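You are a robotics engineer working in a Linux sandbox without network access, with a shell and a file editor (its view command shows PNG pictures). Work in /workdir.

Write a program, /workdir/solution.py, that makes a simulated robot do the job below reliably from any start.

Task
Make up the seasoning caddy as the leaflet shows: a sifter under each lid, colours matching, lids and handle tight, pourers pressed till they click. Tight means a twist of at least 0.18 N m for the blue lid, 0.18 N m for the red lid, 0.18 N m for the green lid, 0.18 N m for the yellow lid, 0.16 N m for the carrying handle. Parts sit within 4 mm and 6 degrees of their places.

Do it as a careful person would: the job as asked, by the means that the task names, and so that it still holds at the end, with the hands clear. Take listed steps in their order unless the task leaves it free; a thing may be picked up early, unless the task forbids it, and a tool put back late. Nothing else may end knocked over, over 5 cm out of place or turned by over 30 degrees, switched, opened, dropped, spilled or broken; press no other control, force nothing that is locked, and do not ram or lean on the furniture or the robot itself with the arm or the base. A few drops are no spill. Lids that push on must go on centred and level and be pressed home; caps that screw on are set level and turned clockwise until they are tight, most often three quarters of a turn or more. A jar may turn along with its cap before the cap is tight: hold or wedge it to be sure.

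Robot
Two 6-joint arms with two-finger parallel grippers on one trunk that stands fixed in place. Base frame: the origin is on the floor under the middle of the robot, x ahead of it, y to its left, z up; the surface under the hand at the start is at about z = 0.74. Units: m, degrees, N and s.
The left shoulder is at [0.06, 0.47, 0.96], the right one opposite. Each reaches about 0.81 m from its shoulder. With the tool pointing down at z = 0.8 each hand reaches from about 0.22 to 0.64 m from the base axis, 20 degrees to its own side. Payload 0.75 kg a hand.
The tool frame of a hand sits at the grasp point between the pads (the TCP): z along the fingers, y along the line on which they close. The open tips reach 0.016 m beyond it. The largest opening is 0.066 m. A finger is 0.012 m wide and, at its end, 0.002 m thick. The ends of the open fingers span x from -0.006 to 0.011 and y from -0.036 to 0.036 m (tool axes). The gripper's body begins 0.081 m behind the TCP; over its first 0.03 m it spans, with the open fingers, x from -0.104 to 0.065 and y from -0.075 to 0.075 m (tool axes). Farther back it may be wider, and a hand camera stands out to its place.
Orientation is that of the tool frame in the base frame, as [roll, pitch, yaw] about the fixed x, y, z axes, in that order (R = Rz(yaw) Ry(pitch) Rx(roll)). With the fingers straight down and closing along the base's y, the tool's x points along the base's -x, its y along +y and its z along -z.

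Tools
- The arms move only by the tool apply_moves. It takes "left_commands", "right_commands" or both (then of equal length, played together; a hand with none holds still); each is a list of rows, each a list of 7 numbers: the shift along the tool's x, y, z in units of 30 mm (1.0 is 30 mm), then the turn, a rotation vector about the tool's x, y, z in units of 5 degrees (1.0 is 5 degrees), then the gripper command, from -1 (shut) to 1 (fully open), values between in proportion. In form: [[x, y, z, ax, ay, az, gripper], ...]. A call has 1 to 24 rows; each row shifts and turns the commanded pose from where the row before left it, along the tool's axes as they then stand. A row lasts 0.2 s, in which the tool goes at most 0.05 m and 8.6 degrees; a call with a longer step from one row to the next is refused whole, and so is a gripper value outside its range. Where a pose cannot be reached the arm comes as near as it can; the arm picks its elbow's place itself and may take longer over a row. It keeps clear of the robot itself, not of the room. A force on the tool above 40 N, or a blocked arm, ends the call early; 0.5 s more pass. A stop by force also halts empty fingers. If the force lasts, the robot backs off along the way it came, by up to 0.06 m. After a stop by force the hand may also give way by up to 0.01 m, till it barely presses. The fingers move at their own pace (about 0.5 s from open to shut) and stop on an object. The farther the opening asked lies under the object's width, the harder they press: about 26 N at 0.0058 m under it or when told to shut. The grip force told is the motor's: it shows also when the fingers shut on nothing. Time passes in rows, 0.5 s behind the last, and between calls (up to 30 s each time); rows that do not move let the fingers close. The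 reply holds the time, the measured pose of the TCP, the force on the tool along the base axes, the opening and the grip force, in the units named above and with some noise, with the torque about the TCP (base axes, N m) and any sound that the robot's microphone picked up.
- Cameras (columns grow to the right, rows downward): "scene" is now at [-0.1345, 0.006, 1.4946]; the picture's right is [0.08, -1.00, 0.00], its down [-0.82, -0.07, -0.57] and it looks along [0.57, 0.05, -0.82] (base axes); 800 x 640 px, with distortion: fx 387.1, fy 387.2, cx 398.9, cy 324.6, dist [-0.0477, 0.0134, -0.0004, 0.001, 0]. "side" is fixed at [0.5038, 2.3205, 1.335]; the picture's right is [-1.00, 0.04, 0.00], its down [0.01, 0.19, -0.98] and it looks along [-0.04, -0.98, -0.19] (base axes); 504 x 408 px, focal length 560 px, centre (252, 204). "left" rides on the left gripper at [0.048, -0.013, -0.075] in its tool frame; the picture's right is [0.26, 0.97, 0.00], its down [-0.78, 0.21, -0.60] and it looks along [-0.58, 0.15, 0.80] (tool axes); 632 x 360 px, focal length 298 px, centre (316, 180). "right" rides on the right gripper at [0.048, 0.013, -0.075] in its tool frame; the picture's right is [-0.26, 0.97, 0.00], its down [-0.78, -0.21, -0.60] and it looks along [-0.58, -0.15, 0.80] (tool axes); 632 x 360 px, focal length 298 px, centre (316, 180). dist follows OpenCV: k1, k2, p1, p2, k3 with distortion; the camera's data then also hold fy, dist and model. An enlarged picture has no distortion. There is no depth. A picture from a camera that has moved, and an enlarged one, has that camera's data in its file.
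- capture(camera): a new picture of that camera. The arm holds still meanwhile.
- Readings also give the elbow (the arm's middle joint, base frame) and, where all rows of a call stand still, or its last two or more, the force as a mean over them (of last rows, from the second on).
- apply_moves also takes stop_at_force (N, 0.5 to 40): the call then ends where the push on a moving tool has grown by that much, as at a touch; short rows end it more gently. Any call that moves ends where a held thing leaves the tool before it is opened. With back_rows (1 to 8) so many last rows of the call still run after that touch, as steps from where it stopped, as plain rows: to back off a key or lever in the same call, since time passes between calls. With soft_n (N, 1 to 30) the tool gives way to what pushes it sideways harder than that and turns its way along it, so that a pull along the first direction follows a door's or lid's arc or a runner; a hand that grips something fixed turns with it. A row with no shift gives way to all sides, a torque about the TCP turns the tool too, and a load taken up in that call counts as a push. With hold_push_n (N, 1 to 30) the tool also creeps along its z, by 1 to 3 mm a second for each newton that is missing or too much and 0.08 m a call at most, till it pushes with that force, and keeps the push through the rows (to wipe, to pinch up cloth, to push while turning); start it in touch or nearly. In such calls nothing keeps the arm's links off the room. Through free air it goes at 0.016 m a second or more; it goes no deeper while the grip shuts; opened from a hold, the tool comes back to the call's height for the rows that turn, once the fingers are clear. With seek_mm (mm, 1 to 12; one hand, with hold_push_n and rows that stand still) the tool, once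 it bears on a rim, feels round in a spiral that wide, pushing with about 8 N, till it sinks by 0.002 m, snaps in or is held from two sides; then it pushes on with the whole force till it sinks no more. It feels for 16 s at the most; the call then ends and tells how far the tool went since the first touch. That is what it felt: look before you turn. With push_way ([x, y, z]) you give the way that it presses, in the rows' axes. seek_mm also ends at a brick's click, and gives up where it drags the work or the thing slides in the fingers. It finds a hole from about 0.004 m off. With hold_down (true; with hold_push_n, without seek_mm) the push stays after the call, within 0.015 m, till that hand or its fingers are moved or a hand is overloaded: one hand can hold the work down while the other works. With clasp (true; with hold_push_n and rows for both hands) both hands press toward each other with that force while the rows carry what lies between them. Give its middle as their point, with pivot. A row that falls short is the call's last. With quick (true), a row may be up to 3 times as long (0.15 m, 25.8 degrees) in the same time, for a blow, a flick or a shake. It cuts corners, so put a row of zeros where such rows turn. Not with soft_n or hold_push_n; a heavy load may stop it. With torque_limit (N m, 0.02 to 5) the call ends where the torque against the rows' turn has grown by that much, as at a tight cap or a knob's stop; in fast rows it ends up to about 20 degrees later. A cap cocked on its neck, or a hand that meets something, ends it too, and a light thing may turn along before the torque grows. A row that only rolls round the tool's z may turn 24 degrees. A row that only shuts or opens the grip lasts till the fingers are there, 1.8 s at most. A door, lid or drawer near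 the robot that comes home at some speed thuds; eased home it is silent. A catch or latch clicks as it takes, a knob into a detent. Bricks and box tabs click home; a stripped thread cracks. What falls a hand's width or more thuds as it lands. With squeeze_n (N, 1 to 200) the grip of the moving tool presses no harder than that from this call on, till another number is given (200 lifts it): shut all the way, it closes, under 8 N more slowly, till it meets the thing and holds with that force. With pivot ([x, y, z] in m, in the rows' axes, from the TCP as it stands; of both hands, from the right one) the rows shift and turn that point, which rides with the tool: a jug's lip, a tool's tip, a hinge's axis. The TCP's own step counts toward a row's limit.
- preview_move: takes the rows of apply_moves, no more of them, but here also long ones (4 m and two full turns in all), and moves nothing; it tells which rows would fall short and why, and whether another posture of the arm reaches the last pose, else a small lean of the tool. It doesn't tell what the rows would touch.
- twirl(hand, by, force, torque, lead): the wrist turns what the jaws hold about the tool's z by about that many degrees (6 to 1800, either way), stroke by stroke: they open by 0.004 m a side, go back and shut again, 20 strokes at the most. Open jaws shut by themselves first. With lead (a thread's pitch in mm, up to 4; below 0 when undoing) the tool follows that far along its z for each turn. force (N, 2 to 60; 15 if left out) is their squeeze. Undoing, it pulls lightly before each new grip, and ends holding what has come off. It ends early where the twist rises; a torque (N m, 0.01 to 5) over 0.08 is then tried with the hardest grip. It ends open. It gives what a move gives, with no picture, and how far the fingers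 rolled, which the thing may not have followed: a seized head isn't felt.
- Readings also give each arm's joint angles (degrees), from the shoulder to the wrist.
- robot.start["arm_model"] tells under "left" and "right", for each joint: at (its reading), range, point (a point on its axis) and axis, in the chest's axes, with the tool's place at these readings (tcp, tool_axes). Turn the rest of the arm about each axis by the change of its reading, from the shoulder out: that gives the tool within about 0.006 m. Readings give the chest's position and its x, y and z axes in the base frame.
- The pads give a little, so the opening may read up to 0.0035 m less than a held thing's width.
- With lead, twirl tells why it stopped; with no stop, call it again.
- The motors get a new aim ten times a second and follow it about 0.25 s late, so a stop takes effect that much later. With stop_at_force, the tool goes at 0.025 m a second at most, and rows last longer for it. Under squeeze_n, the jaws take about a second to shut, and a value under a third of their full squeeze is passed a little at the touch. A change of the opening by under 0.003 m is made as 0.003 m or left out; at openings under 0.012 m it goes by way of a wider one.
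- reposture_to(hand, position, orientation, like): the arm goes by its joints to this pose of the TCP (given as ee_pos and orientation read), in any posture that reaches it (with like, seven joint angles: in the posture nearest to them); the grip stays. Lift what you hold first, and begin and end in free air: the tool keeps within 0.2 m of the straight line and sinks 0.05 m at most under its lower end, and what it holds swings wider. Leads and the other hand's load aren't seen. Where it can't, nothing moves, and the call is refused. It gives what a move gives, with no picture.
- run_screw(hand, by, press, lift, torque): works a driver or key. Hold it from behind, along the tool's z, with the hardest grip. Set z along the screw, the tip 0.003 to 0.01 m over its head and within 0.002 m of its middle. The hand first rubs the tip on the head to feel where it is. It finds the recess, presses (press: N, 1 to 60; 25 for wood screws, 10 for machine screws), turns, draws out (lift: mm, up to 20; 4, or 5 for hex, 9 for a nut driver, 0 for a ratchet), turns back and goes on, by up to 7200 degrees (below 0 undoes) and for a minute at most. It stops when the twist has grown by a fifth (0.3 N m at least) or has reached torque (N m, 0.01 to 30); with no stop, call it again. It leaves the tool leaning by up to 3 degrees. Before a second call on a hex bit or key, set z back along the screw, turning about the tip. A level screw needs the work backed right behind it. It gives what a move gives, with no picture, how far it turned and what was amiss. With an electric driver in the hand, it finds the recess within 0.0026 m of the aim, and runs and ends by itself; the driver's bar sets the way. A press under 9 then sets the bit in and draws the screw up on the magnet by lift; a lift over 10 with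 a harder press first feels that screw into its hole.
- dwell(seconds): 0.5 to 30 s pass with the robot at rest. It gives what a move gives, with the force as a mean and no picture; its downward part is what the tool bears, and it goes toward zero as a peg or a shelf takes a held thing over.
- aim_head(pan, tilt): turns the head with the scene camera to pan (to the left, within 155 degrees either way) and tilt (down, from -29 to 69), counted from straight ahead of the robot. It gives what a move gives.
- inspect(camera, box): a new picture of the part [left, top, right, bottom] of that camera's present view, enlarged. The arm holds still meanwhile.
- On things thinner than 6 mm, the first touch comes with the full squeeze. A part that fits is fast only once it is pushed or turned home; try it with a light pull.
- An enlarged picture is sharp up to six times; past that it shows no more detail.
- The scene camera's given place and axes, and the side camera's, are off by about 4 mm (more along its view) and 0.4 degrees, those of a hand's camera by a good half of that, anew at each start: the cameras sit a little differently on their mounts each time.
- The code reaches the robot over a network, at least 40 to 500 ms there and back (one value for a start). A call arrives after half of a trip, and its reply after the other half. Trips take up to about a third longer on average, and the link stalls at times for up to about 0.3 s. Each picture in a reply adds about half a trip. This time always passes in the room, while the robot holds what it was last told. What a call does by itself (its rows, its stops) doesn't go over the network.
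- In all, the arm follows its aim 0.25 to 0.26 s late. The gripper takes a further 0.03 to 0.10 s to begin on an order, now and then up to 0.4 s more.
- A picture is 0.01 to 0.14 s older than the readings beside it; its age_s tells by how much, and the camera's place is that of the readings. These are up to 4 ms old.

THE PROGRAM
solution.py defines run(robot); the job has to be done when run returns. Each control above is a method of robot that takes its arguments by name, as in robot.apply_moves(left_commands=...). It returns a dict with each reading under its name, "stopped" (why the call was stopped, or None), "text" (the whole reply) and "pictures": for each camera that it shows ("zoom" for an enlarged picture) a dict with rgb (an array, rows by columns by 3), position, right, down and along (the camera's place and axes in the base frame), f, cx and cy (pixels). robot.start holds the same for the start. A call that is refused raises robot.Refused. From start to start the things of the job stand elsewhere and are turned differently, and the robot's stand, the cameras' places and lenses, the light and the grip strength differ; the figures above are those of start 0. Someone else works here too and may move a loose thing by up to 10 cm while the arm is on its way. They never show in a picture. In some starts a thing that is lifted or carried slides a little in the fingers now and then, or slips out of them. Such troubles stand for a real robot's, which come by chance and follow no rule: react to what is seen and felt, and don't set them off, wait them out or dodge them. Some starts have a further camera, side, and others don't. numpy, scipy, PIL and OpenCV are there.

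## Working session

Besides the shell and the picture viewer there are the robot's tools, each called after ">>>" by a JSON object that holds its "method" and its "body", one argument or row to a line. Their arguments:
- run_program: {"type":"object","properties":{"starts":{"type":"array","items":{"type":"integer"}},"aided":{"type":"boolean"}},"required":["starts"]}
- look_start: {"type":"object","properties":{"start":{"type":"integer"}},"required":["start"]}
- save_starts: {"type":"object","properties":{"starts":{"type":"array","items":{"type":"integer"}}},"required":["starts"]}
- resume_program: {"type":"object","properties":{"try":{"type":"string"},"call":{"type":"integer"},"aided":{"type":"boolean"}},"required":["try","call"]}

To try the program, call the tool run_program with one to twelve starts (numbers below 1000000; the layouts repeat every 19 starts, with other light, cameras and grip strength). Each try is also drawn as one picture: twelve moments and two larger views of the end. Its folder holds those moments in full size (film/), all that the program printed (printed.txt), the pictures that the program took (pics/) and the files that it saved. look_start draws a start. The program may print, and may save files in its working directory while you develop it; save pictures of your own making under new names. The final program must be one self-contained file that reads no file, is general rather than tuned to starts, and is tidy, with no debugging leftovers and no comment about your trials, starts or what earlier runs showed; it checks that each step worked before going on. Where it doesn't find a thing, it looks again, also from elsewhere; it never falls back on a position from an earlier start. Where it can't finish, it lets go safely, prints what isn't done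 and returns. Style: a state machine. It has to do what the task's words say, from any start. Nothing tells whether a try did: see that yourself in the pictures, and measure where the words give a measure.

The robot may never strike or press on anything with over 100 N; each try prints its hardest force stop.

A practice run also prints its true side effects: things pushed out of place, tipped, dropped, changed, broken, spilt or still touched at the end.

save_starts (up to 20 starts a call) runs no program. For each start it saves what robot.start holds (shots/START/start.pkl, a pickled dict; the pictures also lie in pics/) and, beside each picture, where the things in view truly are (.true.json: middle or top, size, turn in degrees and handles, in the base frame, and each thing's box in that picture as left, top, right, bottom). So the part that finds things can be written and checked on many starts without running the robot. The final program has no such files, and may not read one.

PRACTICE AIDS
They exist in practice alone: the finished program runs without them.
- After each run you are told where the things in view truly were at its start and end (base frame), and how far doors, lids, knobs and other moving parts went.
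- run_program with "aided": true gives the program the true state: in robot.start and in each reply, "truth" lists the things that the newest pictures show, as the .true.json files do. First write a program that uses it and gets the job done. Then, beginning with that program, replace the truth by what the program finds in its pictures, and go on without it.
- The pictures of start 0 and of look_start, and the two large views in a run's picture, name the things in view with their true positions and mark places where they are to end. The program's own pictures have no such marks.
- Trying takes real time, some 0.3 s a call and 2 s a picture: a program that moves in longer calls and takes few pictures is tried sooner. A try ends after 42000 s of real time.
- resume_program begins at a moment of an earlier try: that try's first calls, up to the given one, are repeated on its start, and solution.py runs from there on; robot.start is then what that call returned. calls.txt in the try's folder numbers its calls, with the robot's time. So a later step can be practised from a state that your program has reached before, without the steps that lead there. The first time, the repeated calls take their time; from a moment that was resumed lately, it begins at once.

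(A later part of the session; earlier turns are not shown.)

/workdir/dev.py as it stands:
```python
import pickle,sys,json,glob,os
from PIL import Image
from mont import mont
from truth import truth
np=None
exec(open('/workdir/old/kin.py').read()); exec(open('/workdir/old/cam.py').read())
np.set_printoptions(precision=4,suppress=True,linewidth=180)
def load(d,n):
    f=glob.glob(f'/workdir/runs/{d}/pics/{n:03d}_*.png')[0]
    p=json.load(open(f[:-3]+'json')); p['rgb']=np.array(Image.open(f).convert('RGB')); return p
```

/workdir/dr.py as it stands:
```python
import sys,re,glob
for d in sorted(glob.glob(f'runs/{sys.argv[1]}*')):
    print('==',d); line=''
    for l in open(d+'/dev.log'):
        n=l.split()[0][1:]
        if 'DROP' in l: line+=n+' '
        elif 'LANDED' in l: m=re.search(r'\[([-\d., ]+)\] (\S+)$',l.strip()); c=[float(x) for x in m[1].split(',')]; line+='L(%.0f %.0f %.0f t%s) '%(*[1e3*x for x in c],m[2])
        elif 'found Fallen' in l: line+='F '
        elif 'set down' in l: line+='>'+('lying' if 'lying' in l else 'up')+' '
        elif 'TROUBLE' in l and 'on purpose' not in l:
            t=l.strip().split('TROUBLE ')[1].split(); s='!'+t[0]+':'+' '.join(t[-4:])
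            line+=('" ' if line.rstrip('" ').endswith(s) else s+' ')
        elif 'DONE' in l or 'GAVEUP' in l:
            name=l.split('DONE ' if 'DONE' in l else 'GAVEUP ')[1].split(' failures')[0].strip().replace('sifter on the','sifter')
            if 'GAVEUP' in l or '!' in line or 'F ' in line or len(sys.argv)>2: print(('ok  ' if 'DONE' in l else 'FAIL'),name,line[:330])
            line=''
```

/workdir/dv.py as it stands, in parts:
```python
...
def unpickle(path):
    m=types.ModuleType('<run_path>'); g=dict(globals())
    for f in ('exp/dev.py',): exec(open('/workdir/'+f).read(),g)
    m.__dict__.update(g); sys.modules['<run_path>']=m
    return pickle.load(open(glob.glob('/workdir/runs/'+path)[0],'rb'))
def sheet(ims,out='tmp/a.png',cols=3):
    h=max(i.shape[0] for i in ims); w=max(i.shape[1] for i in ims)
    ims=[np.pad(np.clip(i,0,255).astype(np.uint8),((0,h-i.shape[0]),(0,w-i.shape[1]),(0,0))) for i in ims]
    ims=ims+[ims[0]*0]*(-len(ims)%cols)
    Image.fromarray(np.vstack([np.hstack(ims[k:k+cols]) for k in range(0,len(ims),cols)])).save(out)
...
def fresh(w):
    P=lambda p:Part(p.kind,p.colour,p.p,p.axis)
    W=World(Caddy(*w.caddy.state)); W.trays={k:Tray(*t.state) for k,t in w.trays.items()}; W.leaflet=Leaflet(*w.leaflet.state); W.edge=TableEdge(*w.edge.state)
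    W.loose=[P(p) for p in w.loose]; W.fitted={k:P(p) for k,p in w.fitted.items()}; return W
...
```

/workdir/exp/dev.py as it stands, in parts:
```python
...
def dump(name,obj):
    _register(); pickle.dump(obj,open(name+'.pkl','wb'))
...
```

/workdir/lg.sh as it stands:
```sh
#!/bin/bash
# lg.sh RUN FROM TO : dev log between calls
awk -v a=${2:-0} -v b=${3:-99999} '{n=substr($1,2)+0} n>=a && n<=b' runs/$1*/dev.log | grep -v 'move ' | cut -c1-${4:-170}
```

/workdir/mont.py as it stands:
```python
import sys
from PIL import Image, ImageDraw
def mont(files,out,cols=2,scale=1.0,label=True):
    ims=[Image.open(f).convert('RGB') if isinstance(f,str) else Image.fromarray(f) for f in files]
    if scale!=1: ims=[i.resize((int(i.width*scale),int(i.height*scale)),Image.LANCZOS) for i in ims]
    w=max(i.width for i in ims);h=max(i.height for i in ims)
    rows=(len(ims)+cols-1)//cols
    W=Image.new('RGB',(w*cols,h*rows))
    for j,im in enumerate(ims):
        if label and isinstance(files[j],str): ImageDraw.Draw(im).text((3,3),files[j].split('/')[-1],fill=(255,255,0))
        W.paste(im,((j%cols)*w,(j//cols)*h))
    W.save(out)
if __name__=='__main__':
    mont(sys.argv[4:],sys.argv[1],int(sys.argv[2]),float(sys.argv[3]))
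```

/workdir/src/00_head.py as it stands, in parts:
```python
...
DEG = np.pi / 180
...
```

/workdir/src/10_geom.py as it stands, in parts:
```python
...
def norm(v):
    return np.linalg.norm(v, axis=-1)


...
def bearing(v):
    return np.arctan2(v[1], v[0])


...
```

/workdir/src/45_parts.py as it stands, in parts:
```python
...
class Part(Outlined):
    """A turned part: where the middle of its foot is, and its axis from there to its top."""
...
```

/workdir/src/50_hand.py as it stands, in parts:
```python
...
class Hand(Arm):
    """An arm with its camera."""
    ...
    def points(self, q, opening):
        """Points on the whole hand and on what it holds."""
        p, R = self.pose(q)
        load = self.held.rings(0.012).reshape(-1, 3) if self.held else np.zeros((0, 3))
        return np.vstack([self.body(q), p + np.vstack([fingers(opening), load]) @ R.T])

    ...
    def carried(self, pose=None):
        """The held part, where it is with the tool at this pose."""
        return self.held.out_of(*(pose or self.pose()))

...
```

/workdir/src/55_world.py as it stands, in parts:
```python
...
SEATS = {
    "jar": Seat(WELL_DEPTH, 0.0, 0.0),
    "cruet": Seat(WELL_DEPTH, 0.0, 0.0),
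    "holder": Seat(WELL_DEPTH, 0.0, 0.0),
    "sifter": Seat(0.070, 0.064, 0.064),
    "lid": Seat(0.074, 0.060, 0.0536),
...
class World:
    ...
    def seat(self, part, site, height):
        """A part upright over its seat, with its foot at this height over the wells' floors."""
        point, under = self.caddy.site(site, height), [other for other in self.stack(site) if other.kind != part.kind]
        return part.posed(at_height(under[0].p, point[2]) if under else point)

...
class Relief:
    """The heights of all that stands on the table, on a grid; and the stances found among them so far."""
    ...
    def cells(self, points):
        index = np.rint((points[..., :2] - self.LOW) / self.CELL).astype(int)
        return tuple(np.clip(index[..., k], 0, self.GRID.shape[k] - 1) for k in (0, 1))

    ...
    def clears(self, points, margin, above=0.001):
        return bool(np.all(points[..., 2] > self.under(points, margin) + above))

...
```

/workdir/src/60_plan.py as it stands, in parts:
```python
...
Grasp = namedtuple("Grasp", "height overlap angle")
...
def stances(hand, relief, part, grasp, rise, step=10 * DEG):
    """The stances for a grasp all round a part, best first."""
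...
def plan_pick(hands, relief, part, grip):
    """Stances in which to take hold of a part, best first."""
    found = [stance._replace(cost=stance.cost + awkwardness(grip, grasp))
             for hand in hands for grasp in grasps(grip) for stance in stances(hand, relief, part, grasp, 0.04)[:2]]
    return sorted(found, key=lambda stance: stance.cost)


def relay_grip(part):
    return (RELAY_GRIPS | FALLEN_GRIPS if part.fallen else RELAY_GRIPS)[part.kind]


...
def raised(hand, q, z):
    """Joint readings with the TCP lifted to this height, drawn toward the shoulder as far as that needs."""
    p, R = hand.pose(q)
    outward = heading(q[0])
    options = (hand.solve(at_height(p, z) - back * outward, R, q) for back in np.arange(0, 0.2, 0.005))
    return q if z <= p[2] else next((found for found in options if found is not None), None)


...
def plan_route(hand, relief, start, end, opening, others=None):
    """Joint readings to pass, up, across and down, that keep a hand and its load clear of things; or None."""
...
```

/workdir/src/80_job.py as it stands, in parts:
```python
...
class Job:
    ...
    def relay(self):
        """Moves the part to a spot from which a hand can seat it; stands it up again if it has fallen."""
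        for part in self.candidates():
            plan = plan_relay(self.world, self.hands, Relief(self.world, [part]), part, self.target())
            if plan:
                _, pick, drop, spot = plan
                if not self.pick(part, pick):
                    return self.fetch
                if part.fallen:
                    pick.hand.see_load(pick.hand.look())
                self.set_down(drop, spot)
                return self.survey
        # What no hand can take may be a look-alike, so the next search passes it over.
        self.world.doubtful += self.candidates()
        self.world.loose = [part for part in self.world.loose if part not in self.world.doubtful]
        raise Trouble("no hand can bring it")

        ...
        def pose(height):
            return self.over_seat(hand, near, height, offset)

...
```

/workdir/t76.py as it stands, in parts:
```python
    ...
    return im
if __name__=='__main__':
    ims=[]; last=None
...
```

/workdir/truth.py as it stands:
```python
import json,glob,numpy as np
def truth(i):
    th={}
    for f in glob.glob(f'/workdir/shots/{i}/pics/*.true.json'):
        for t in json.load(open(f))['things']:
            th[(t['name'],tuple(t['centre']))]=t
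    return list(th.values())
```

>>> {"method": "run_program", "body": {
  "starts": [4,7,9,12,14,18],
  "aided": true
}}

```text
start 4: the program ran to its end; ended at 5191 s after 1887 calls; force stops 0; side effects: caddy cruet0 is still touched; picture: runs/057_start4/film.png
truly, at the start (base frame, m): bamboo caddy middle [0.447, 0.159, 0.761], turned -161.0 degrees; salt jar middle [0.47, 0.352, 0.779], turned -64.0 degrees; sifter middle [0.398, -0.101, 0.749], turned -90.0 degrees; chilli jar middle [0.398, 0.525, 0.779], turned -90.0 degrees; sifter middle [0.398, -0.167, 0.749], turned -90.0 degrees; pepper jar middle [0.413, 0.453, 0.779], turned -60.0 degrees; sifter middle [0.327, -0.303, 0.745], turned -53.0 degrees; cumin jar middle [0.324, 0.474, 0.775], turned -115.0 degrees; sifter middle [0.398, -0.299, 0.749], turned -90.0 degrees; soy cruet middle [0.562, 0.449, 0.796], turned 101.0 degrees; vinegar cruet middle [0.666, 0.524, 0.792], turned 48.0 degrees; toothpick holder middle [0.553, 0.372, 0.774], turned -30.0 degrees; blue lid middle [0.488, -0.115, 0.755], turned -90.0 degrees; red lid middle [0.595, -0.196, 0.755], turned 49.0 degrees; green lid middle [0.488, -0.285, 0.755], turned -90.0 degrees; yellow lid middle [0.468, -0.212, 0.755], turned 28.0 degrees
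truly, at the end (base frame, m): bamboo caddy middle [0.391, 0.082, 0.761], turned -7.0 degrees; salt jar middle [0.279, 0.057, 0.787], turned -177.0 degrees; chilli jar middle [0.352, 0.049, 0.787], turned -100.0 degrees; sifter middle [0.431, -0.018, 0.745], turned -34.0 degrees; pepper jar middle [0.423, 0.041, 0.787], turned 17.0 degrees; cumin jar middle [0.495, 0.033, 0.787], turned 169.0 degrees; sifter middle [0.424, -0.21, 0.749], turned -84.0 degrees; soy cruet middle [0.017, 0.17, 0.067], turned 81.0 degrees; vinegar cruet middle [0.504, 0.107, 0.804], turned 71.0 degrees; toothpick holder middle [0.444, 0.094, 0.781], turned -4.0 degrees; blue lid middle [0.279, 0.057, 0.824], turned -23.0 degrees; red lid middle [0.352, 0.049, 0.824], turned 12.0 degrees; green lid middle [0.423, 0.041, 0.824], turned -59.0 degrees; yellow lid middle [0.495, 0.033, 0.824], turned 58.0 degrees; black pourer middle [0.386, 0.385, 0.757], turned 49.0 degrees; orange pourer middle [0.504, 0.107, 0.868], turned 58.0 degrees

start 7: the program ran to its end; ended at 5074 s after 1853 calls; force stops 0; side effects: caddy pourer0 on the floor; picture: runs/057_start7/film.png
truly, at the start (base frame, m): bamboo caddy middle [0.496, 0.026, 0.761], turned 75.0 degrees; salt jar middle [0.535, 0.276, 0.779], turned -168.0 degrees; sifter middle [0.343, -0.161, 0.745], turned -121.0 degrees; chilli jar middle [0.448, 0.425, 0.779], turned -90.0 degrees; sifter middle [0.422, -0.295, 0.749], turned 136.0 degrees; pepper jar middle [0.457, 0.335, 0.779], turned 171.0 degrees; sifter middle [0.645, -0.308, 0.749], turned -98.0 degrees; cumin jar middle [0.538, 0.425, 0.779], turned -90.0 degrees; sifter middle [0.481, -0.249, 0.749], turned -89.0 degrees; soy cruet middle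 [0.628, 0.34, 0.796], turned -90.0 degrees; vinegar cruet middle [0.608, 0.418, 0.796], turned -142.0 degrees; toothpick holder middle [0.604, 0.274, 0.774], turned -71.0 degrees; blue lid middle [0.538, -0.215, 0.755], turned -90.0 degrees; red lid middle [0.623, -0.385, 0.755], turned -90.0 degrees; green lid middle [0.525, -0.401, 0.755], turned 106.0 degrees; yellow lid middle [0.56, -0.284, 0.755], turned 12.0 degrees
truly, at the end (base frame, m): bamboo caddy middle [0.429, 0.081, 0.761], turned -4.0 degrees; salt jar middle [0.32, 0.049, 0.787], turned 88.0 degrees; sifter middle [0.391, 0.046, 0.821], turned -81.0 degrees; chilli jar middle [0.391, 0.047, 0.787], turned -88.0 degrees; pepper jar middle [0.462, 0.041, 0.787], turned 131.0 degrees; sifter middle [0.443, -0.027, 0.745], turned 39.0 degrees; cumin jar middle [0.536, 0.036, 0.787], turned 159.0 degrees; soy cruet middle [0.325, 0.125, 0.804], turned 85.0 degrees; vinegar cruet middle [0.541, 0.113, 0.804], turned 82.0 degrees; toothpick holder middle [0.487, 0.19, 0.755], turned -94.0 degrees; blue lid middle [0.32, 0.049, 0.824], turned 138.0 degrees; red lid middle [0.48, -0.091, 0.751], turned 141.0 degrees; green lid middle [0.462, 0.041, 0.824], turned 107.0 degrees; yellow lid middle [0.536, 0.036, 0.824], turned 61.0 degrees; black pourer middle [1.066, 0.251, 0.013], turned -131.0 degrees; orange pourer middle [0.541, 0.113, 0.868], turned -43.0 degrees

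start 9: the program ran to its end; ended at 3677 s after 1687 calls; force stops 0; side effects: none; picture: runs/057_start9/film.png
truly, at the start (base frame, m): bamboo caddy middle [0.508, -0.017, 0.761], turned 170.0 degrees; salt jar middle [0.499, 0.193, 0.779], turned 25.0 degrees; sifter middle [0.42, -0.454, 0.749], turned -119.0 degrees; chilli jar middle [0.522, 0.391, 0.779], turned -170.0 degrees; sifter middle [0.444, -0.258, 0.749], turned -105.0 degrees; pepper jar middle [0.369, 0.409, 0.775], turned 174.0 degrees; sifter middle [0.42, -0.376, 0.749], turned 101.0 degrees; cumin jar middle [0.516, 0.309, 0.779], turned 140.0 degrees; sifter middle [0.599, -0.36, 0.749], turned -86.0 degrees; soy cruet middle [0.641, 0.298, 0.796], turned -33.0 degrees; vinegar cruet middle [0.628, 0.375, 0.796], turned -90.0 degrees; toothpick holder middle [0.642, 0.223, 0.774], turned -162.0 degrees; blue lid middle [0.538, -0.265, 0.755], turned -90.0 degrees; red lid middle [0.623, -0.435, 0.755], turned -90.0 degrees; green lid middle [0.538, -0.435, 0.755], turned -90.0 degrees; yellow lid middle [0.538, -0.35, 0.755], turned -90.0 degrees
truly, at the end (base frame, m):

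start 12: the program ran to its end; ended at 3229 s after 1267 calls; force stops 0; side effects: caddy jar1 on the floor; picture: runs/057_start12/film.png
truly, at the start (base frame, m): bamboo caddy middle [0.503, 0.072, 0.761], turned -36.0 degrees; salt jar middle [0.528, 0.29, 0.779], turned -92.0 degrees; sifter middle [0.444, -0.221, 0.749], turned 41.0 degrees; chilli jar middle [0.431, 0.476, 0.779], turned 83.0 degrees; sifter middle [0.635, -0.272, 0.749], turned 149.0 degrees; pepper jar middle [0.44, 0.404, 0.779], turned 0.0 degrees; sifter middle [0.448, -0.283, 0.749], turned -90.0 degrees; cumin jar middle [0.512, 0.464, 0.779], turned -55.0 degrees; sifter middle [0.378, -0.178, 0.745], turned -49.0 degrees; soy cruet middle [0.616, 0.339, 0.796], turned -144.0 degrees; vinegar cruet middle [0.607, 0.451, 0.796], turned -24.0 degrees; toothpick holder middle [0.595, 0.274, 0.774], turned -166.0 degrees; blue lid middle [0.544, -0.222, 0.755], turned 149.0 degrees; red lid middle [0.626, -0.35, 0.755], turned -61.0 degrees; green lid middle [0.425, -0.351, 0.755], turned 70.0 degrees; yellow lid middle [0.513, -0.307, 0.755], turned 129.0 degrees
truly, at the end (base frame, m): bamboo caddy middle [0.434, 0.074, 0.761], turned -4.0 degrees; salt jar middle [0.481, 0.312, 0.767], turned -175.0 degrees; chilli jar middle [0.435, 0.219, 0.023], turned -156.0 degrees; sifter middle [0.667, -0.247, 0.754], turned -46.0 degrees; pepper jar middle [0.466, 0.034, 0.787], turned -10.0 degrees; cumin jar middle [0.54, 0.029, 0.787], turned -125.0 degrees; sifter middle [0.378, -0.178, 0.745], turned -49.0 degrees; soy cruet middle [0.122, 0.13, 0.067], turned -113.0 degrees; vinegar cruet middle [0.642, 0.278, 0.766], turned -170.0 degrees; toothpick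 holder middle [0.487, 0.109, 0.782], turned -166.0 degrees; blue lid middle [0.545, -0.224, 0.755], turned 148.0 degrees; red lid middle [0.625, -0.35, 0.755], turned -61.0 degrees; green lid middle [0.466, 0.034, 0.824], turned 124.0 degrees; yellow lid middle [0.54, 0.029, 0.824], turned 83.0 degrees; black pourer middle [0.432, 0.311, 0.756], turned -131.0 degrees; orange pourer middle [0.52, 0.382, 0.756], turned 138.0 degrees

start 14: the program ran to its end; ended at 2393 s after 988 calls; force stops 0; side effects: caddy jar3 is still touched; picture: runs/057_start14/film.png
truly, at the start (base frame, m): bamboo caddy middle [0.486, 0.068, 0.761], turned -90.0 degrees; salt jar middle [0.516, 0.36, 0.779], turned 77.0 degrees; sifter middle [0.578, -0.184, 0.749], turned 111.0 degrees; chilli jar middle [0.427, 0.488, 0.779], turned 31.0 degrees; sifter middle [0.448, -0.217, 0.749], turned -90.0 degrees; pepper jar middle [0.448, 0.39, 0.779], turned -90.0 degrees; sifter middle [0.442, -0.336, 0.749], turned -165.0 degrees; cumin jar middle [0.542, 0.436, 0.779], turned -2.0 degrees; sifter middle [0.378, -0.331, 0.745], turned -15.0 degrees; soy cruet middle [0.628, 0.39, 0.796], turned -90.0 degrees; vinegar cruet middle [0.613, 0.475, 0.796], turned -163.0 degrees; toothpick holder middle [0.602, 0.324, 0.774], turned 114.0 degrees; blue lid middle [0.508, -0.152, 0.755], turned 12.0 degrees; red lid middle [0.621, -0.29, 0.755], turned -176.0 degrees; green lid middle [0.538, -0.335, 0.755], turned -90.0 degrees; yellow lid middle [0.538, -0.25, 0.755], turned -90.0 degrees
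truly, at the end (base frame, m): bamboo caddy middle [0.429, 0.1, 0.761], turned -8.0 degrees; salt jar middle [0.317, 0.076, 0.787], turned -102.0 degrees; sifter middle [0.403, -0.013, 0.745], turned -176.0 degrees; chilli jar middle [0.389, 0.068, 0.787], turned 115.0 degrees; sifter middle [0.318, 0.076, 0.821], turned -76.0 degrees; pepper jar middle [0.461, 0.059, 0.787], turned -95.0 degrees; sifter middle [0.528, 0.04, 0.764], turned 143.0 degrees; cumin jar middle [0.587, 0.667, 0.956], turned -141.0 degrees; sifter middle [0.388, 0.068, 0.821], turned 49.0 degrees; soy cruet middle [0.628, 0.39, 0.796], turned -90.0 degrees; vinegar cruet middle [0.613, 0.475, 0.796], turned -163.0 degrees; toothpick holder middle [0.602, 0.324, 0.774], turned 114.0 degrees; blue lid middle [0.508, -0.152, 0.755], turned 12.0 degrees; red lid middle [0.621, -0.29, 0.755], turned -176.0 degrees; green lid middle [0.538, -0.335, 0.755], turned -90.0 degrees; yellow lid middle [0.538, -0.25, 0.755], turned -90.0 degrees

start 18: the program ran to its end; ended at 4162 s after 1820 calls; force stops 0; side effects: caddy lid0 on the floor; picture: runs/057_start18/film.png
truly, at the start (base frame, m): bamboo caddy middle [0.446, 0.024, 0.761], turned -49.0 degrees; salt jar middle [0.464, 0.247, 0.779], turned 23.0 degrees; sifter middle [0.329, -0.294, 0.745], turned 51.0 degrees; chilli jar middle [0.398, 0.425, 0.779], turned -90.0 degrees; sifter middle [0.398, -0.267, 0.749], turned -90.0 degrees; pepper jar middle [0.389, 0.306, 0.779], turned 92.0 degrees; sifter middle [0.398, -0.333, 0.749], turned -90.0 degrees; cumin jar middle [0.487, 0.434, 0.779], turned 13.0 degrees; sifter middle [0.398, -0.399, 0.749], turned -90.0 degrees; soy cruet middle [0.552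, 0.348, 0.796], turned -33.0 degrees; vinegar cruet middle [0.578, 0.425, 0.796], turned -90.0 degrees; toothpick holder middle [0.586, 0.228, 0.774], turned -141.0 degrees; blue lid middle [0.488, -0.215, 0.755], turned -90.0 degrees; red lid middle [0.589, -0.375, 0.755], turned -28.0 degrees; green lid middle [0.495, -0.402, 0.755], turned -37.0 degrees; yellow lid middle [0.458, -0.308, 0.755], turned 106.0 degrees
truly, at the end (base frame, m):
```

```bash
cd /workdir && sed -i "s/m=re.search(r'\\\\\[(\[-\\\\d., \]+)\\\\\] (\\\\d+)\$',l.strip());/m=re.search(r'\\\\[([-\\\\d., ]+)\\\\] (\\\\S+)\$',l.strip());/" dr.py; sed -n 7p dr.py | cut -c1-160; python3 dr.py 057 | cut -c1-260
```

```text
        elif 'LANDED' in l: m=re.search(r'\[([-\d., ]+)\] (\S+)$',l.strip()); c=[float(x) for x in m[1].split(',')]; line+='L(%.0f %.0f %.0f t%s) '%(*[1e3*x for
== runs/057_start12
FAIL blue jar 78 L(493 314 767 t90) F !relay:hand can bring it !search:nowhere to be seen F !relay:hand can bring it !search:nowhere to be seen F !relay:hand can bring it 
FAIL red jar 209 L(327 172 23 t90) !check:sit in its seat !search:nowhere to be seen " " " 
FAIL black cruet 827 L(122 130 67 t91) !check:sit in its seat F !relay:it where it was !search:nowhere to be seen F !relay:it where it was !search:nowhere to be seen 
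FAIL orange cruet 992 L(642 278 766 t89) F !relay:hand can bring it !search:nowhere to be seen F !relay:hand can bring it !search:nowhere to be seen F !relay:hand can bring it 
ok   handle >up 1195 F >up 
== runs/057_start14
ok   blue jar 78 L(312 153 789 t90) !check:sit in its seat F >up 
ok   red jar 176 L(504 348 767 t90) F >up 
ok   green jar 252 L(486 134 801 t0) !check:sit in its seat F >up 
ok   green jar !relay:hand can bring it F 
ok   green jar !relay:hand can bring it F 
ok   green jar !relay:hand can bring it F 
ok   green jar !relay:hand can bring it F 
ok   green jar !relay:hand can bring it F 
FAIL sifter green jar !relay:hand can bring it 
ok   yellow jar !relay:hand can bring it F 
FAIL yellow jar 708 L(530 26 764 t156) !check:sit in its seat " F >lying >up !place:go into its seat >up !fetch:now the measured one !place:for the left hand >up !place:for the left hand >up !recover:for the left hand >up !recover:for the left hand >up !recove
== runs/057_start18
ok   blue jar 79 L(390 155 763 t90) F >up 
ok   red jar 335 L(447 -150 745 t0) !check:sit in its seat F >lying >up 
ok   green jar !relay:hand can bring it 
ok   yellow jar !relay:hand can bring it F 
ok   yellow jar !relay:hand can bring it 
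ok   yellow jar !relay:hand can bring it F 
ok   yellow jar !relay:hand can bring it 
ok   yellow jar !relay:hand can bring it F 
FAIL sifter yellow jar !relay:hand can bring it 
FAIL blue lid !check:sit in its seat !search:nowhere to be seen " " " 
ok   sifter red jar !relay:hand can bring it !search:nowhere to be seen 
ok   sifter red jar !relay:hand can bring it !search:nowhere to be seen 
FAIL red lid !relay:hand can bring it 
ok   orange cruet 1346 !check:sit in its seat F >up 
ok   orange cruet 1478 !check:sit in its seat 
ok   orange cruet !relay:hand can bring it F 
ok   holder 1601 F >lying !relay:it where it was F >up 
FAIL handle 1727 !check:sit in its seat !fetch:it where it was " " " 
== runs/057_start4
ok   blue jar 80 L(266 47 786 t69) !check:sit in its seat F >up !fetch:it where it was 
ok   red jar 193 L(413 227 763 t90) F >up 
ok   green jar 268 L(423 47 800 t11) !check:sit in its seat F >up !place:now the measured one 
ok   yellow jar 388 L(414 453 767 t90) F >up 
ok   green jar F !relay:hand can bring it F 
ok   green jar !relay:hand can bring it F 
ok   green jar !relay:hand can bring it F 
ok   green jar !relay:hand can bring it F 
ok   green jar !relay:hand can bring it F 
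FAIL sifter green jar !relay:hand can bring it 
ok   yellow jar F !relay:hand can bring it 
ok   yellow jar !relay:hand can bring it F 
ok   yellow jar !relay:hand can bring it F 
ok   yellow jar !relay:hand can bring it F 
ok   yellow jar !relay:hand can bring it F 
FAIL sifter yellow jar !relay:hand can bring it 
ok   sifter blue jar 834 L(283 -99 764 t90) !check:sit in its seat F 
ok   sifter blue jar !relay:it do not agree 
ok   sifter blue jar !relay:it do not agree 
ok   green jar 1063 L(528 -127 762 t162) !check:sit in its seat F 
FAIL black cruet 1283 L(17 170 67 t91) !check:sit in its seat !search:nowhere to be seen " " " 
ok   orange cruet 1502 L(669 249 762 t89) !search:nowhere to be seen F >up 
FAIL holder 1693 L(444 94 781 t89) !check:sit in its seat F !relay:it where it was F !relay:hand can bring it !search:nowhere to be seen F !relay:it where it was 
FAIL handle !relay:hand can bring it !relay:for the right hand " " " " 
== runs/057_start7
ok   red jar 110 L(382 -129 763 t90) !check:sit in its seat F >up 
ok   green jar 208 L(458 78 801 t0) !check:sit in its seat F >up 
ok   blue jar 361 L(476 -215 749 t0) !check:sit in its seat F >up 
ok   red jar 488 !check:sit in its seat 
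ok   yellow jar !relay:hand can bring it F 
ok   yellow jar !relay:hand can bring it 
ok   yellow jar !relay:hand can bring it F 
ok   yellow jar !relay:hand can bring it 
ok   yellow jar !relay:hand can bring it F 
FAIL sifter yellow jar !relay:hand can bring it 
ok   sifter blue jar 758 !check:sit in its seat F 
ok   sifter green jar !relay:for the right hand 
ok   black cruet 1151 L(545 288 766 t90) F >up 
ok   orange cruet 1226 L(491 327 765 t91) F >up 
ok   black cruet 1301 L(401 306 13 t90) !search:nowhere to be seen F 
ok   black cruet !relay:hand can bring it !search:nowhere to be seen 
FAIL black pourer !relay:hand can bring it !search:nowhere to be seen 
FAIL holder 1624 L(485 168 755 t90) !check:sit in its seat F !relay:hand can bring it F !relay:it where it was F !relay:hand can bring it F !relay:it where it was 
ok   handle 1763 !check:sit in its seat >up 
== runs/057_start9
ok   blue jar 93 L(304 24 785 t70) !check:sit in its seat F >up 
ok   red jar 190 L(503 245 767 t90) F >up 
ok   green jar 265 L(503 247 767 t90) F >lying >up 
ok   yellow jar 361 L(533 34 800 t16) !check:sit in its seat F !relay:48.6 mm, not 46.0 F >up 
ok   blue jar 506 L(380 -28 745 t0) !check:sit in its seat !fetch:it where it was 
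ok   red jar 598 L(440 -47 745 t180) !check:sit in its seat 
ok   yellow jar !relay:hand can bring it 
ok   yellow jar !relay:hand can bring it 
ok   yellow jar !relay:hand can bring it 
ok   yellow jar !relay:hand can bring it 
ok   yellow jar !relay:hand can bring it 
FAIL sifter yellow jar !relay:hand can bring it 
ok   sifter blue jar 826 !check:sit in its seat F 
ok   orange cruet 1235 F >up !relay:for the left hand >up 
ok   black cruet 1314 !check:sit in its seat 
FAIL orange pourer 1392 !check:sit in its seat !search:nowhere to be seen " " " 
```

```bash
cd /workdir && cat > t85.py <<'E'
from dv import *
import re
def cases(pattern):
    for d in sorted(glob.glob(f'runs/{pattern}*')):
        seen=[]; ck=None
        for l in open(d+'/dev.log'):
            if 'checkpoint relay' in l: ck=int(l[1:].split()[0])
            if 'no hand can bring it' in l:
                job=unpickle(f'{d[5:]}/ck_{ck}.pkl'); w=fresh(job.world)
                w.loose=[(Fallen if p.fallen else Part)(p.kind,p.colour,p.p,p.axis) for p in job.world.loose]
                hands=[]
                for h in job.hands:
                    H=Hand.__new__(Hand); H.__dict__.update(h.__dict__); H.mishaps=[]; hands.append(H)
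                want,site=job.steps[0]
                for p in w.loose:
                    if (p.kind,p.colour)==(want.kind,want.colour) and not any(k==p.kind and norm(p.middle-m)<.02 for k,m in seen):
                        seen.append((p.kind,p.middle)); yield f'{d[14:]}:{ck}',w,hands,p,w.seat(Part(p.kind,p.colour),site,SEATS[p.kind].rest)
def picture(w,p,tag):
    r=Relief(w); im=cv2.applyColorMap(np.uint8(np.clip((r.grown[0]-.735)*2200,0,255)),cv2.COLORMAP_TURBO)[...,::-1]
    i,j=[int(c) for c in r.cells(p.middle)]; im=cv2.resize(np.ascontiguousarray(im[i-55:i+55,j-55:j+55][::-1,::-1]),(220,220),interpolation=cv2.INTER_NEAREST)
    cv2.circle(im,(110,110),3,(255,255,255),-1); cv2.putText(im,tag,(2,14),0,.45,(255,255,255),1); return im
if __name__=='__main__':
    L=list(cases(sys.argv[1])); pickle.dump([(n,w,h,p,t) for n,w,h,p,t in L],open('tmp/stuck_%s.pkl'%sys.argv[1],'wb')) if 0 else 0
    ims=[]
    for n,w,hands,p,t in L:
        r=Relief(w,[p]); picks=plan_pick(hands,r,p,relay_grip(p))
        print(n,type(p).__name__,p,np.round(p.middle*1e3),'tilt %.0f yaw %.0f'%(np.arccos(p.axis[2])/DEG,bearing(p.axis)/DEG),'picks',len(picks),sorted({(s.hand.name[0],round(s.grasp.angle/DEG)) for s in picks})[:8])
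        ims.append(picture(w,p,n+' '+p.kind))
    sheet(ims,cols=8)
E
python3 t85.py 057
```

```text
Traceback (most recent call last):
  File "/workdir/t85.py", line 29, in <module>
    sheet(ims,cols=8)
    ~~~~~^^^^^^^^^^^^
  File "/workdir/dv.py", line 25, in sheet
    h=max(i.shape[0] for i in ims); w=max(i.shape[1] for i in ims)
ValueError: max() iterable argument is empty
```

View /workdir/tmp/a.png

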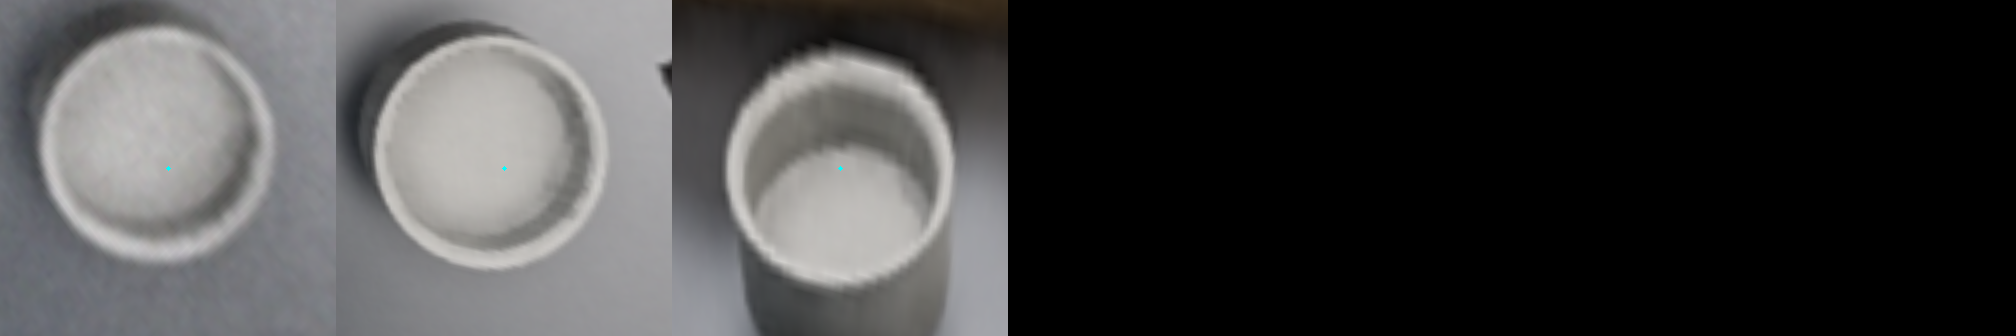

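```bash
cd /workdir && sed -i 's/for p in job.world.loose\]/for p in job.world.loose+job.world.doubtful[-1:]]/' t85.py && python3 t85.py 057
```

```text
12:95 Fallen blue jar [502. 309. 765.] tilt 90 yaw 92 picks 0 []
12:1008 Fallen orange cruet [652. 271. 761.] tilt 90 yaw -85 picks 0 []
14:500 Fallen sifter [479. -63. 747.] tilt 179 yaw -0 picks 0 []
18:543 Part sifter [ 336. -299.  745.] tilt 0 yaw 0 picks 13 [('r', -35), ('r', -20), ('r', 0), ('r', 10), ('r', 20), ('r', 30), ('r', 40)]
18:585 Fallen sifter [517. -81. 752.] tilt 178 yaw 21 picks 3 [('r', -135), ('r', 135)]
18:601 Fallen sifter [ 345. -196.  758.] tilt 124 yaw 180 picks 13 [('r', -135), ('r', -120), ('r', -105), ('r', -75), ('r', 105), ('r', 120), ('r', 135)]
18:639 Fallen sifter [721. 568. 753.] tilt 149 yaw -110 picks 3 [('l', -120), ('l', -105)]
18:1014 Fallen red lid [535. -43. 752.] tilt 179 yaw 61 picks 0 []
18:1524 Part orange pourer [418. 173. 753.] tilt 92 yaw -140 picks 0 []
4:587 Fallen sifter [714. 675. 751.] tilt 151 yaw -106 picks 0 []
4:607 Fallen sifter [427. -11. 753.] tilt 167 yaw 144 picks 1 [('r', -135)]
4:650 Fallen sifter [ 430. -203.  766.] tilt 40 yaw 158 picks 18 [('r', -75), ('r', -60), ('r', -45), ('r', -30), ('r', 15), ('r', 30), ('r', 45), ('r', 60)]
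4:1768 Fallen holder [455. 106. 764.] tilt 84 yaw 89 picks 0 []
4:1849 Part handle [600. -96. 748.] tilt 88 yaw 50 picks 0 []
7:651 Fallen sifter [445. -27. 750.] tilt 179 yaw 1 picks 3 [('r', -135), ('r', 135)]
7:667 Fallen sifter [ 392. -190.  761.] tilt 125 yaw 179 picks 18 [('r', -135), ('r', -120), ('r', -105), ('r', -75), ('r', 75), ('r', 90), ('r', 105), ('r', 120)]
7:1402 Fallen black pourer [ 654. -206.  760.] tilt 59 yaw -148 picks 0 []
7:1497 Part black pourer [ 641. -183.  764.] tilt 0 yaw 0 picks 0 []
7:1663 Fallen holder [ 646. -205.  759.] tilt 83 yaw 82 picks 0 []
7:1727 Fallen holder [488. 169. 756.] tilt 89 yaw 175 picks 0 []
9:701 Fallen sifter [433. -48. 752.] tilt 179 yaw 17 picks 4 [('r', -135), ('r', 135)]
9:717 Fallen sifter [517. -33. 745.] tilt 179 yaw 73 picks 0 []
```

View /workdir/tmp/a.png

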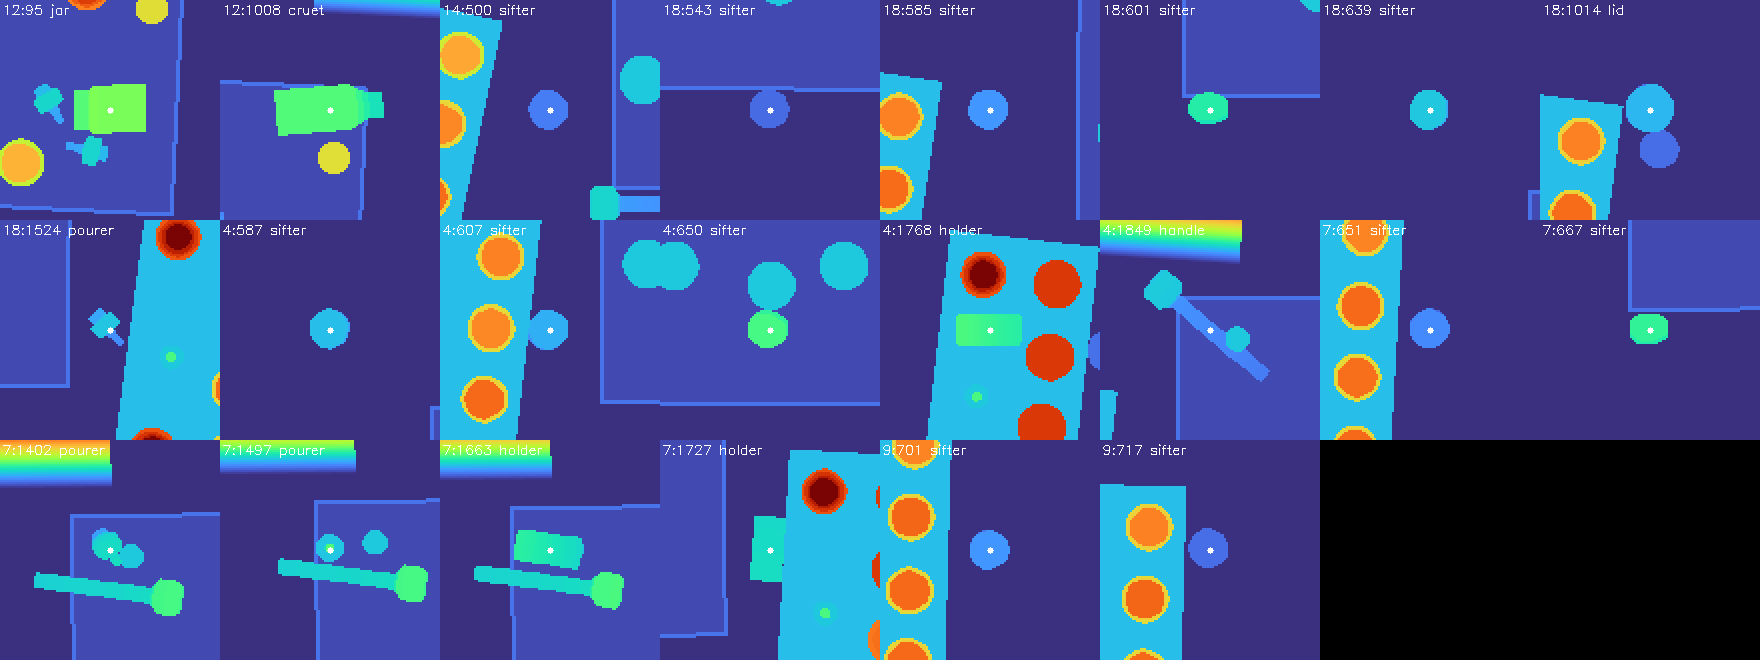

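```bash
cd /workdir && for s in 14 9 7 4; do echo == $s; grep -h -B3 "no free way" runs/057_start$s/dev.log | grep -v "^--" | cut -c1-150 | head -9; done; ./lg.sh 057_start14 700 850 150 | grep -v "checkpoint\|ease\|caddy scene\|stack moved" | head -40
```

```text
== 14
[950 2307s] checkpoint fetch yellow jar 254MB
[952 2325s]   refind yellow jar [ 0.41 -0.44 -0.11] turn 0 plain 0.92 TRUE-est [-2.2  6.8  0.1] tilt 0/0
[958 2336s] checkpoint place yellow jar 254MB
[958 2336s] TROUBLE place yellow jar no free way for the left hand
[972 2355s] checkpoint fetch yellow jar 254MB
[974 2372s]   refind yellow jar [ 0.99  0.21 -0.04] turn 0 plain 0.91 TRUE-est [-3.4  6.8  0. ] tilt 0/0
[979 2382s] checkpoint place yellow jar 254MB
[979 2382s] TROUBLE place yellow jar no free way for the left hand
[979 2382s] checkpoint recover yellow jar 254MB
== 9
[1254 2580s]   refind orange cruet [-1.88 -0.56  2.32] turn 0 plain 0.75 
[1262 2592s]   load orange cruet shift [-0.28 -0.35 -0.04] axis [ 0.13  0.5  -0.23] clar 0.73 w 42.8 ang 60  True
[1262 2592s]   set down orange cruet up ang 60 [587.48 260.   744.  ]
[1262 2592s] TROUBLE relay orange cruet no free way for the left hand
== 7
[976 2273s] checkpoint fetch green lid 255MB
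[976 2273s] checkpoint relay green lid 255MB
[979 2295s]   refind green lid [0.28 0.55 0.77] turn 3 plain 0.72 
[979 2295s] TROUBLE relay green lid no free way for the right hand
== 4
[1857 5113s] checkpoint fetch handle 279MB
[1857 5113s] checkpoint relay handle 279MB
[1859 5123s]   refind handle [  1.26   2.71 -25.76] turn 19 plain 0.74 
[1859 5123s] TROUBLE relay handle no free way for the right hand
[1870 5142s]   found Part handle [584.98 -92.15 754.78] match 0.58 ev 4 
[1870 5142s] checkpoint fetch handle 279MB
[1870 5142s] checkpoint relay handle 279MB
[1870 5142s] TROUBLE relay handle no free way for the right hand
[1875 5156s]   caddy scene True [-0.01 -0.02 -0.01] [397.21  86.98 353.46]
[700 1834s]   refind sifter [-0.46 -0.43  0.07] turn 0 plain 0.92 TRUE-est [-1.1  7.  -0.1] tilt 180/0
[708 1845s] DROP sifter row 11 of 14 foot [532.18  27.9  850.26]
[709 1849s] TEXT ['heard: thud']
[711 1850s] LANDED sifter [0.53, 0.026, 0.764] 156
[711 1850s] TROUBLE place sifter on the yellow jar dropped on purpose
[724 1879s]   seated sifter l20 None
[730 1898s]   seated sifter r40 None
[733 1905s]   seated sifter r40 [1.69 0.22 3.28] [-0.13  1.75] plain 0.49 
[733 1905s] TROUBLE check sifter on the yellow jar it does not sit in its seat
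[743 1919s]   scene lost sifter [0.53 0.03 0.82]
[746 1934s]   seated yellow jar l20 None
[748 1940s]   seated yellow jar l40 None
[754 1958s]   seated yellow jar r40 None
[754 1958s] TROUBLE check yellow jar it does not sit in its seat
[768 1972s]   found Fallen yellow jar [390.01 -52.92 765.59] match 0.79 ev 37 TRUE-est [ 1.   5.9 -2.6] tilt 90/89
[771 2018s]   refind yellow jar [ 2.92 -0.2  -4.32] turn 1 plain 0.80 TRUE-est [-1.9  6.1  1.7] tilt 90/90
[777 2028s]   load yellow jar shift [-0.09 -0.01 -0.32] axis [-0.   -0.    0.19] clar 0.75 w 44.6 ang 90 TRUE-est [-1.6  6.7  0.9] tilt 90/91 True
[777 2028s]   set down yellow jar lying ang 90 [ 434.51 -460.    763.  ]
[783 2038s]      then TRUE-est [-1.5  6.   0. ] tilt 90/90
[788 2043s]   found Part sifter [404.36 -19.47 745.03] match 0.86 ev 28 TRUE-est [-1.4  6.5 -0. ] tilt 180/0
[790 2070s]   refind yellow jar [ 3.06 -0.72 -3.19] turn 2 plain 0.71 TRUE-est [-1.8  6.5  1.9] tilt 90/89
[798 2083s]   load yellow jar shift [ 2.28 -0.22 -1.56] axis [-2.63 -0.06  2.82] clar 0.72 w 44.6 ang 45 TRUE-est [0.  6.4 2.7] tilt 90/93 True
[798 2083s]   set down yellow jar up ang 45 [347.36 -60.   740.  ]
[805 2097s]      then TRUE-est [-3.4  8.   0. ] tilt 0/0
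[813 2128s]   refind yellow jar [ 0.06  0.76 -0.08] turn 0 plain 0.90 TRUE-est [-1.3  6.   0.1] tilt 0/0
[821 2143s]   load yellow jar shift [-1.76  0.02  0.31] axis [ 0.49 -0.32 -0.18] clar 0.82 w 44.6 ang 20 TRUE-est [-2.   6.3 -0.3] tilt 0/1 True
[821 2143s]        REL jar l 0.7 0.1
[823 2144s]   load yellow jar shift [-0.06  0.02 -0.43] axis [ 0.19 -0.07 -0.07] clar 0.82 w 44.6 ang 20 TRUE-est [-1.6  6.6 -0.2] tilt 1/0 True
[823 2144s]        REL jar l 0.7 0.6
[831 2151s]   load yellow jar shift [ 0.88 -0.25 -1.39] axis [-0.97  0.14  0.35] clar 0.82 w 44.6 ang 20 TRUE-est [-1.2  6.3 -1.3] tilt 1/1 True
[834 2154s]   load yellow jar shift [0.09 0.14 0.09] axis [-0.14 -0.14  0.05] clar 0.79 w 44.6 ang 20 TRUE-est [-1.3  6.1 -1.2] tilt 2/1 True
[834 2154s]        REL jar l -0.1 0.5
[836 2155s]   load yellow jar shift [ 0.02 -0.    0.08] axis [-0.05  0.01  0.02] clar 0.81 w 44.6 ang 20 TRUE-est [-1.1  6.3 -1.2] tilt 1/0 True
[836 2155s]        REL jar l -0.1 0.8
[845 2163s]   load yellow jar shift [ 0.66 -0.43 -1.31] axis [-0.69  0.3   0.27] clar 0.80 w 44.6 ang 20 TRUE-est [-0.4  5.5 -1.7] tilt 1/1 True
[848 2165s]   load yellow jar shift [0.02 0.15 0.02] axis [-0.03 -0.12  0.01] clar 0.78 w 44.6 ang 20 TRUE-est [-0.5  5.9 -2.4] tilt 2/1 True
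[848 2165s]        REL jar l 0.6 0.8
[850 2167s]   load yellow jar shift [-0.    0.06  0.12] axis [-0.03 -0.05  0.01] clar 0.80 w 44.6 ang 20 TRUE-est [-0.5  6.1 -2.5] tilt 1/0 True
[850 2167s]        REL jar l 0.5 1.0
```

```bash
cd /workdir && cat > t86.py <<'E'
from dv import *
def thaw(run,ck):
    job=unpickle(f'{run}/ck_{ck}.pkl'); w=fresh(job.world); P=lambda p:(Fallen if p.fallen else Part)(p.kind,p.colour,p.p,p.axis)
    w.loose=[P(p) for p in job.world.loose]; hands=[]
    for h in job.hands:
        H=Hand.__new__(Hand); H.__dict__.update(h.__dict__); H.held=h.held and P(h.held); H.grasp=h.grasp and Grasp(*h.grasp); hands.append(H)
    return job,w,hands
if __name__=='__main__':
  for run,ck,to in (('057_start14',958,None),('057_start9',1262,(.58748,.26,.744))):
    job,w,hands=thaw(run,ck); H=hands[0]; part,site=job.steps[0]; r=Relief(w)
    tgt=Part(part.kind,part.colour,to) if to else w.seat(Part(part.kind,part.colour),site,0)
    print(run,H.pose()[0],H.q/DEG,H.grasp,H.carried().axis,H.held.fallen)
    for st in stances(H,r,tgt,H.grasp,.03)[:2]:
        end=raised(H,st.q,st.p[2]+.035); print(' to',st.p,st.q/DEG,st.cost,plan_route(H,r,H.q,end,H.width) is not None)
        for z in np.arange(min(H.pose()[0][2],st.p[2]+.035),1.1,.025):
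            a,b=raised(H,H.q,z),raised(H,end,z)
            if a is None or b is None: print('  z %.3f'%z,a is None,b is None); continue
            seg=lambda a,b,m,ab:(all(r.clears(H.points(q,H.width),m,ab) for q in np.linspace(a,b,20)[1:-1]),round(max(np.arccos(H.carried(H.pose(q)).axis[2]) for q in np.linspace(a,b,20))/DEG))
            print('  z %.3f'%z,seg(H.q,a,.002,0),seg(a,b,.016,.015),seg(b,end,.002,0))
E
python3 t86.py 2>&1 | cut -c1-170 | awk 'NR<14 || /start9/{p=1} NR>=14 && !/start9/ && !q{p=0} /start9/{q=1} p' | head -30
```

```text
057_start14 [0.55 0.42 0.83] [ -20.5    31.08  100.9    57.     47.3  -109.4 ] Grasp(height=0.043, overlap=0.008, angle=0.6981317007977318) [0. 0. 1.] False
 to [0.53 0.04 0.8 ] [-31.7   61.32  47.24 -39.16  62.8   84.25] 0.5940707198114505 False
  z 0.831 (True, 0) (False, 34) (True, 0)
  z 0.856 (True, 0) (False, 33) (True, 0)
  z 0.881 (True, 0) (True, 32) (True, 0)
  z 0.906 (True, 0) (True, 31) (True, 0)
  z 0.931 (True, 0) (True, 30) (True, 0)
  z 0.956 (True, 1) (True, 29) (True, 0)
  z 0.981 (True, 1) (True, 28) (True, 0)
  z 1.006 (True, 1) (True, 27) (True, 1)
  z 1.031 (True, 2) (True, 27) (True, 1)
  z 1.056 (True, 2) (True, 26) (True, 1)
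  z 1.081 (True, 3) (True, 25) (True, 1)
057_start9 [0.58 0.24 0.81] [-31.74  41.97  79.5   31.6   43.96 108.4 ] Grasp(height=0.045, overlap=0.006, angle=1.0471975511965976) [-0.94 -0.34  0.03] True
 to [0.58 0.25 0.8 ] [ -39.92   66.24   49.19   58.46   84.67 -116.98] 0.4083365649703023 False
  z 0.810 (False, 88) (False, 89) (True, 0)
  z 0.835 (False, 88) (False, 89) (True, 0)
  z 0.860 (False, 88) (True, 89) (True, 0)
  z 0.885 (False, 88) (True, 89) (True, 0)
  z 0.910 (False, 88) (True, 89) (True, 0)
  z 0.935 (False, 88) (True, 89) (True, 0)
  z 0.960 (False, 89) (True, 89) (True, 0)
  z 0.985 (False, 89) (True, 89) (True, 0)
  z 1.010 (False, 89) (True, 89) (True, 1)
  z 1.035 (False, 89) (True, 89) (True, 1)
  z 1.060 (True, 90) (True, 89) (True, 1)
  z 1.085 (False, 90) (True, 89) (True, 1)
 to [0.59 0.27 0.8 ] [ -3.15  63.51  55.29 -60.33  80.55 118.07] 0.4121256136376699 False
  z 0.810 (False, 88) (False, 88) (True, 0)
  z 0.835 (False, 88) (False, 88) (True, 0)
```

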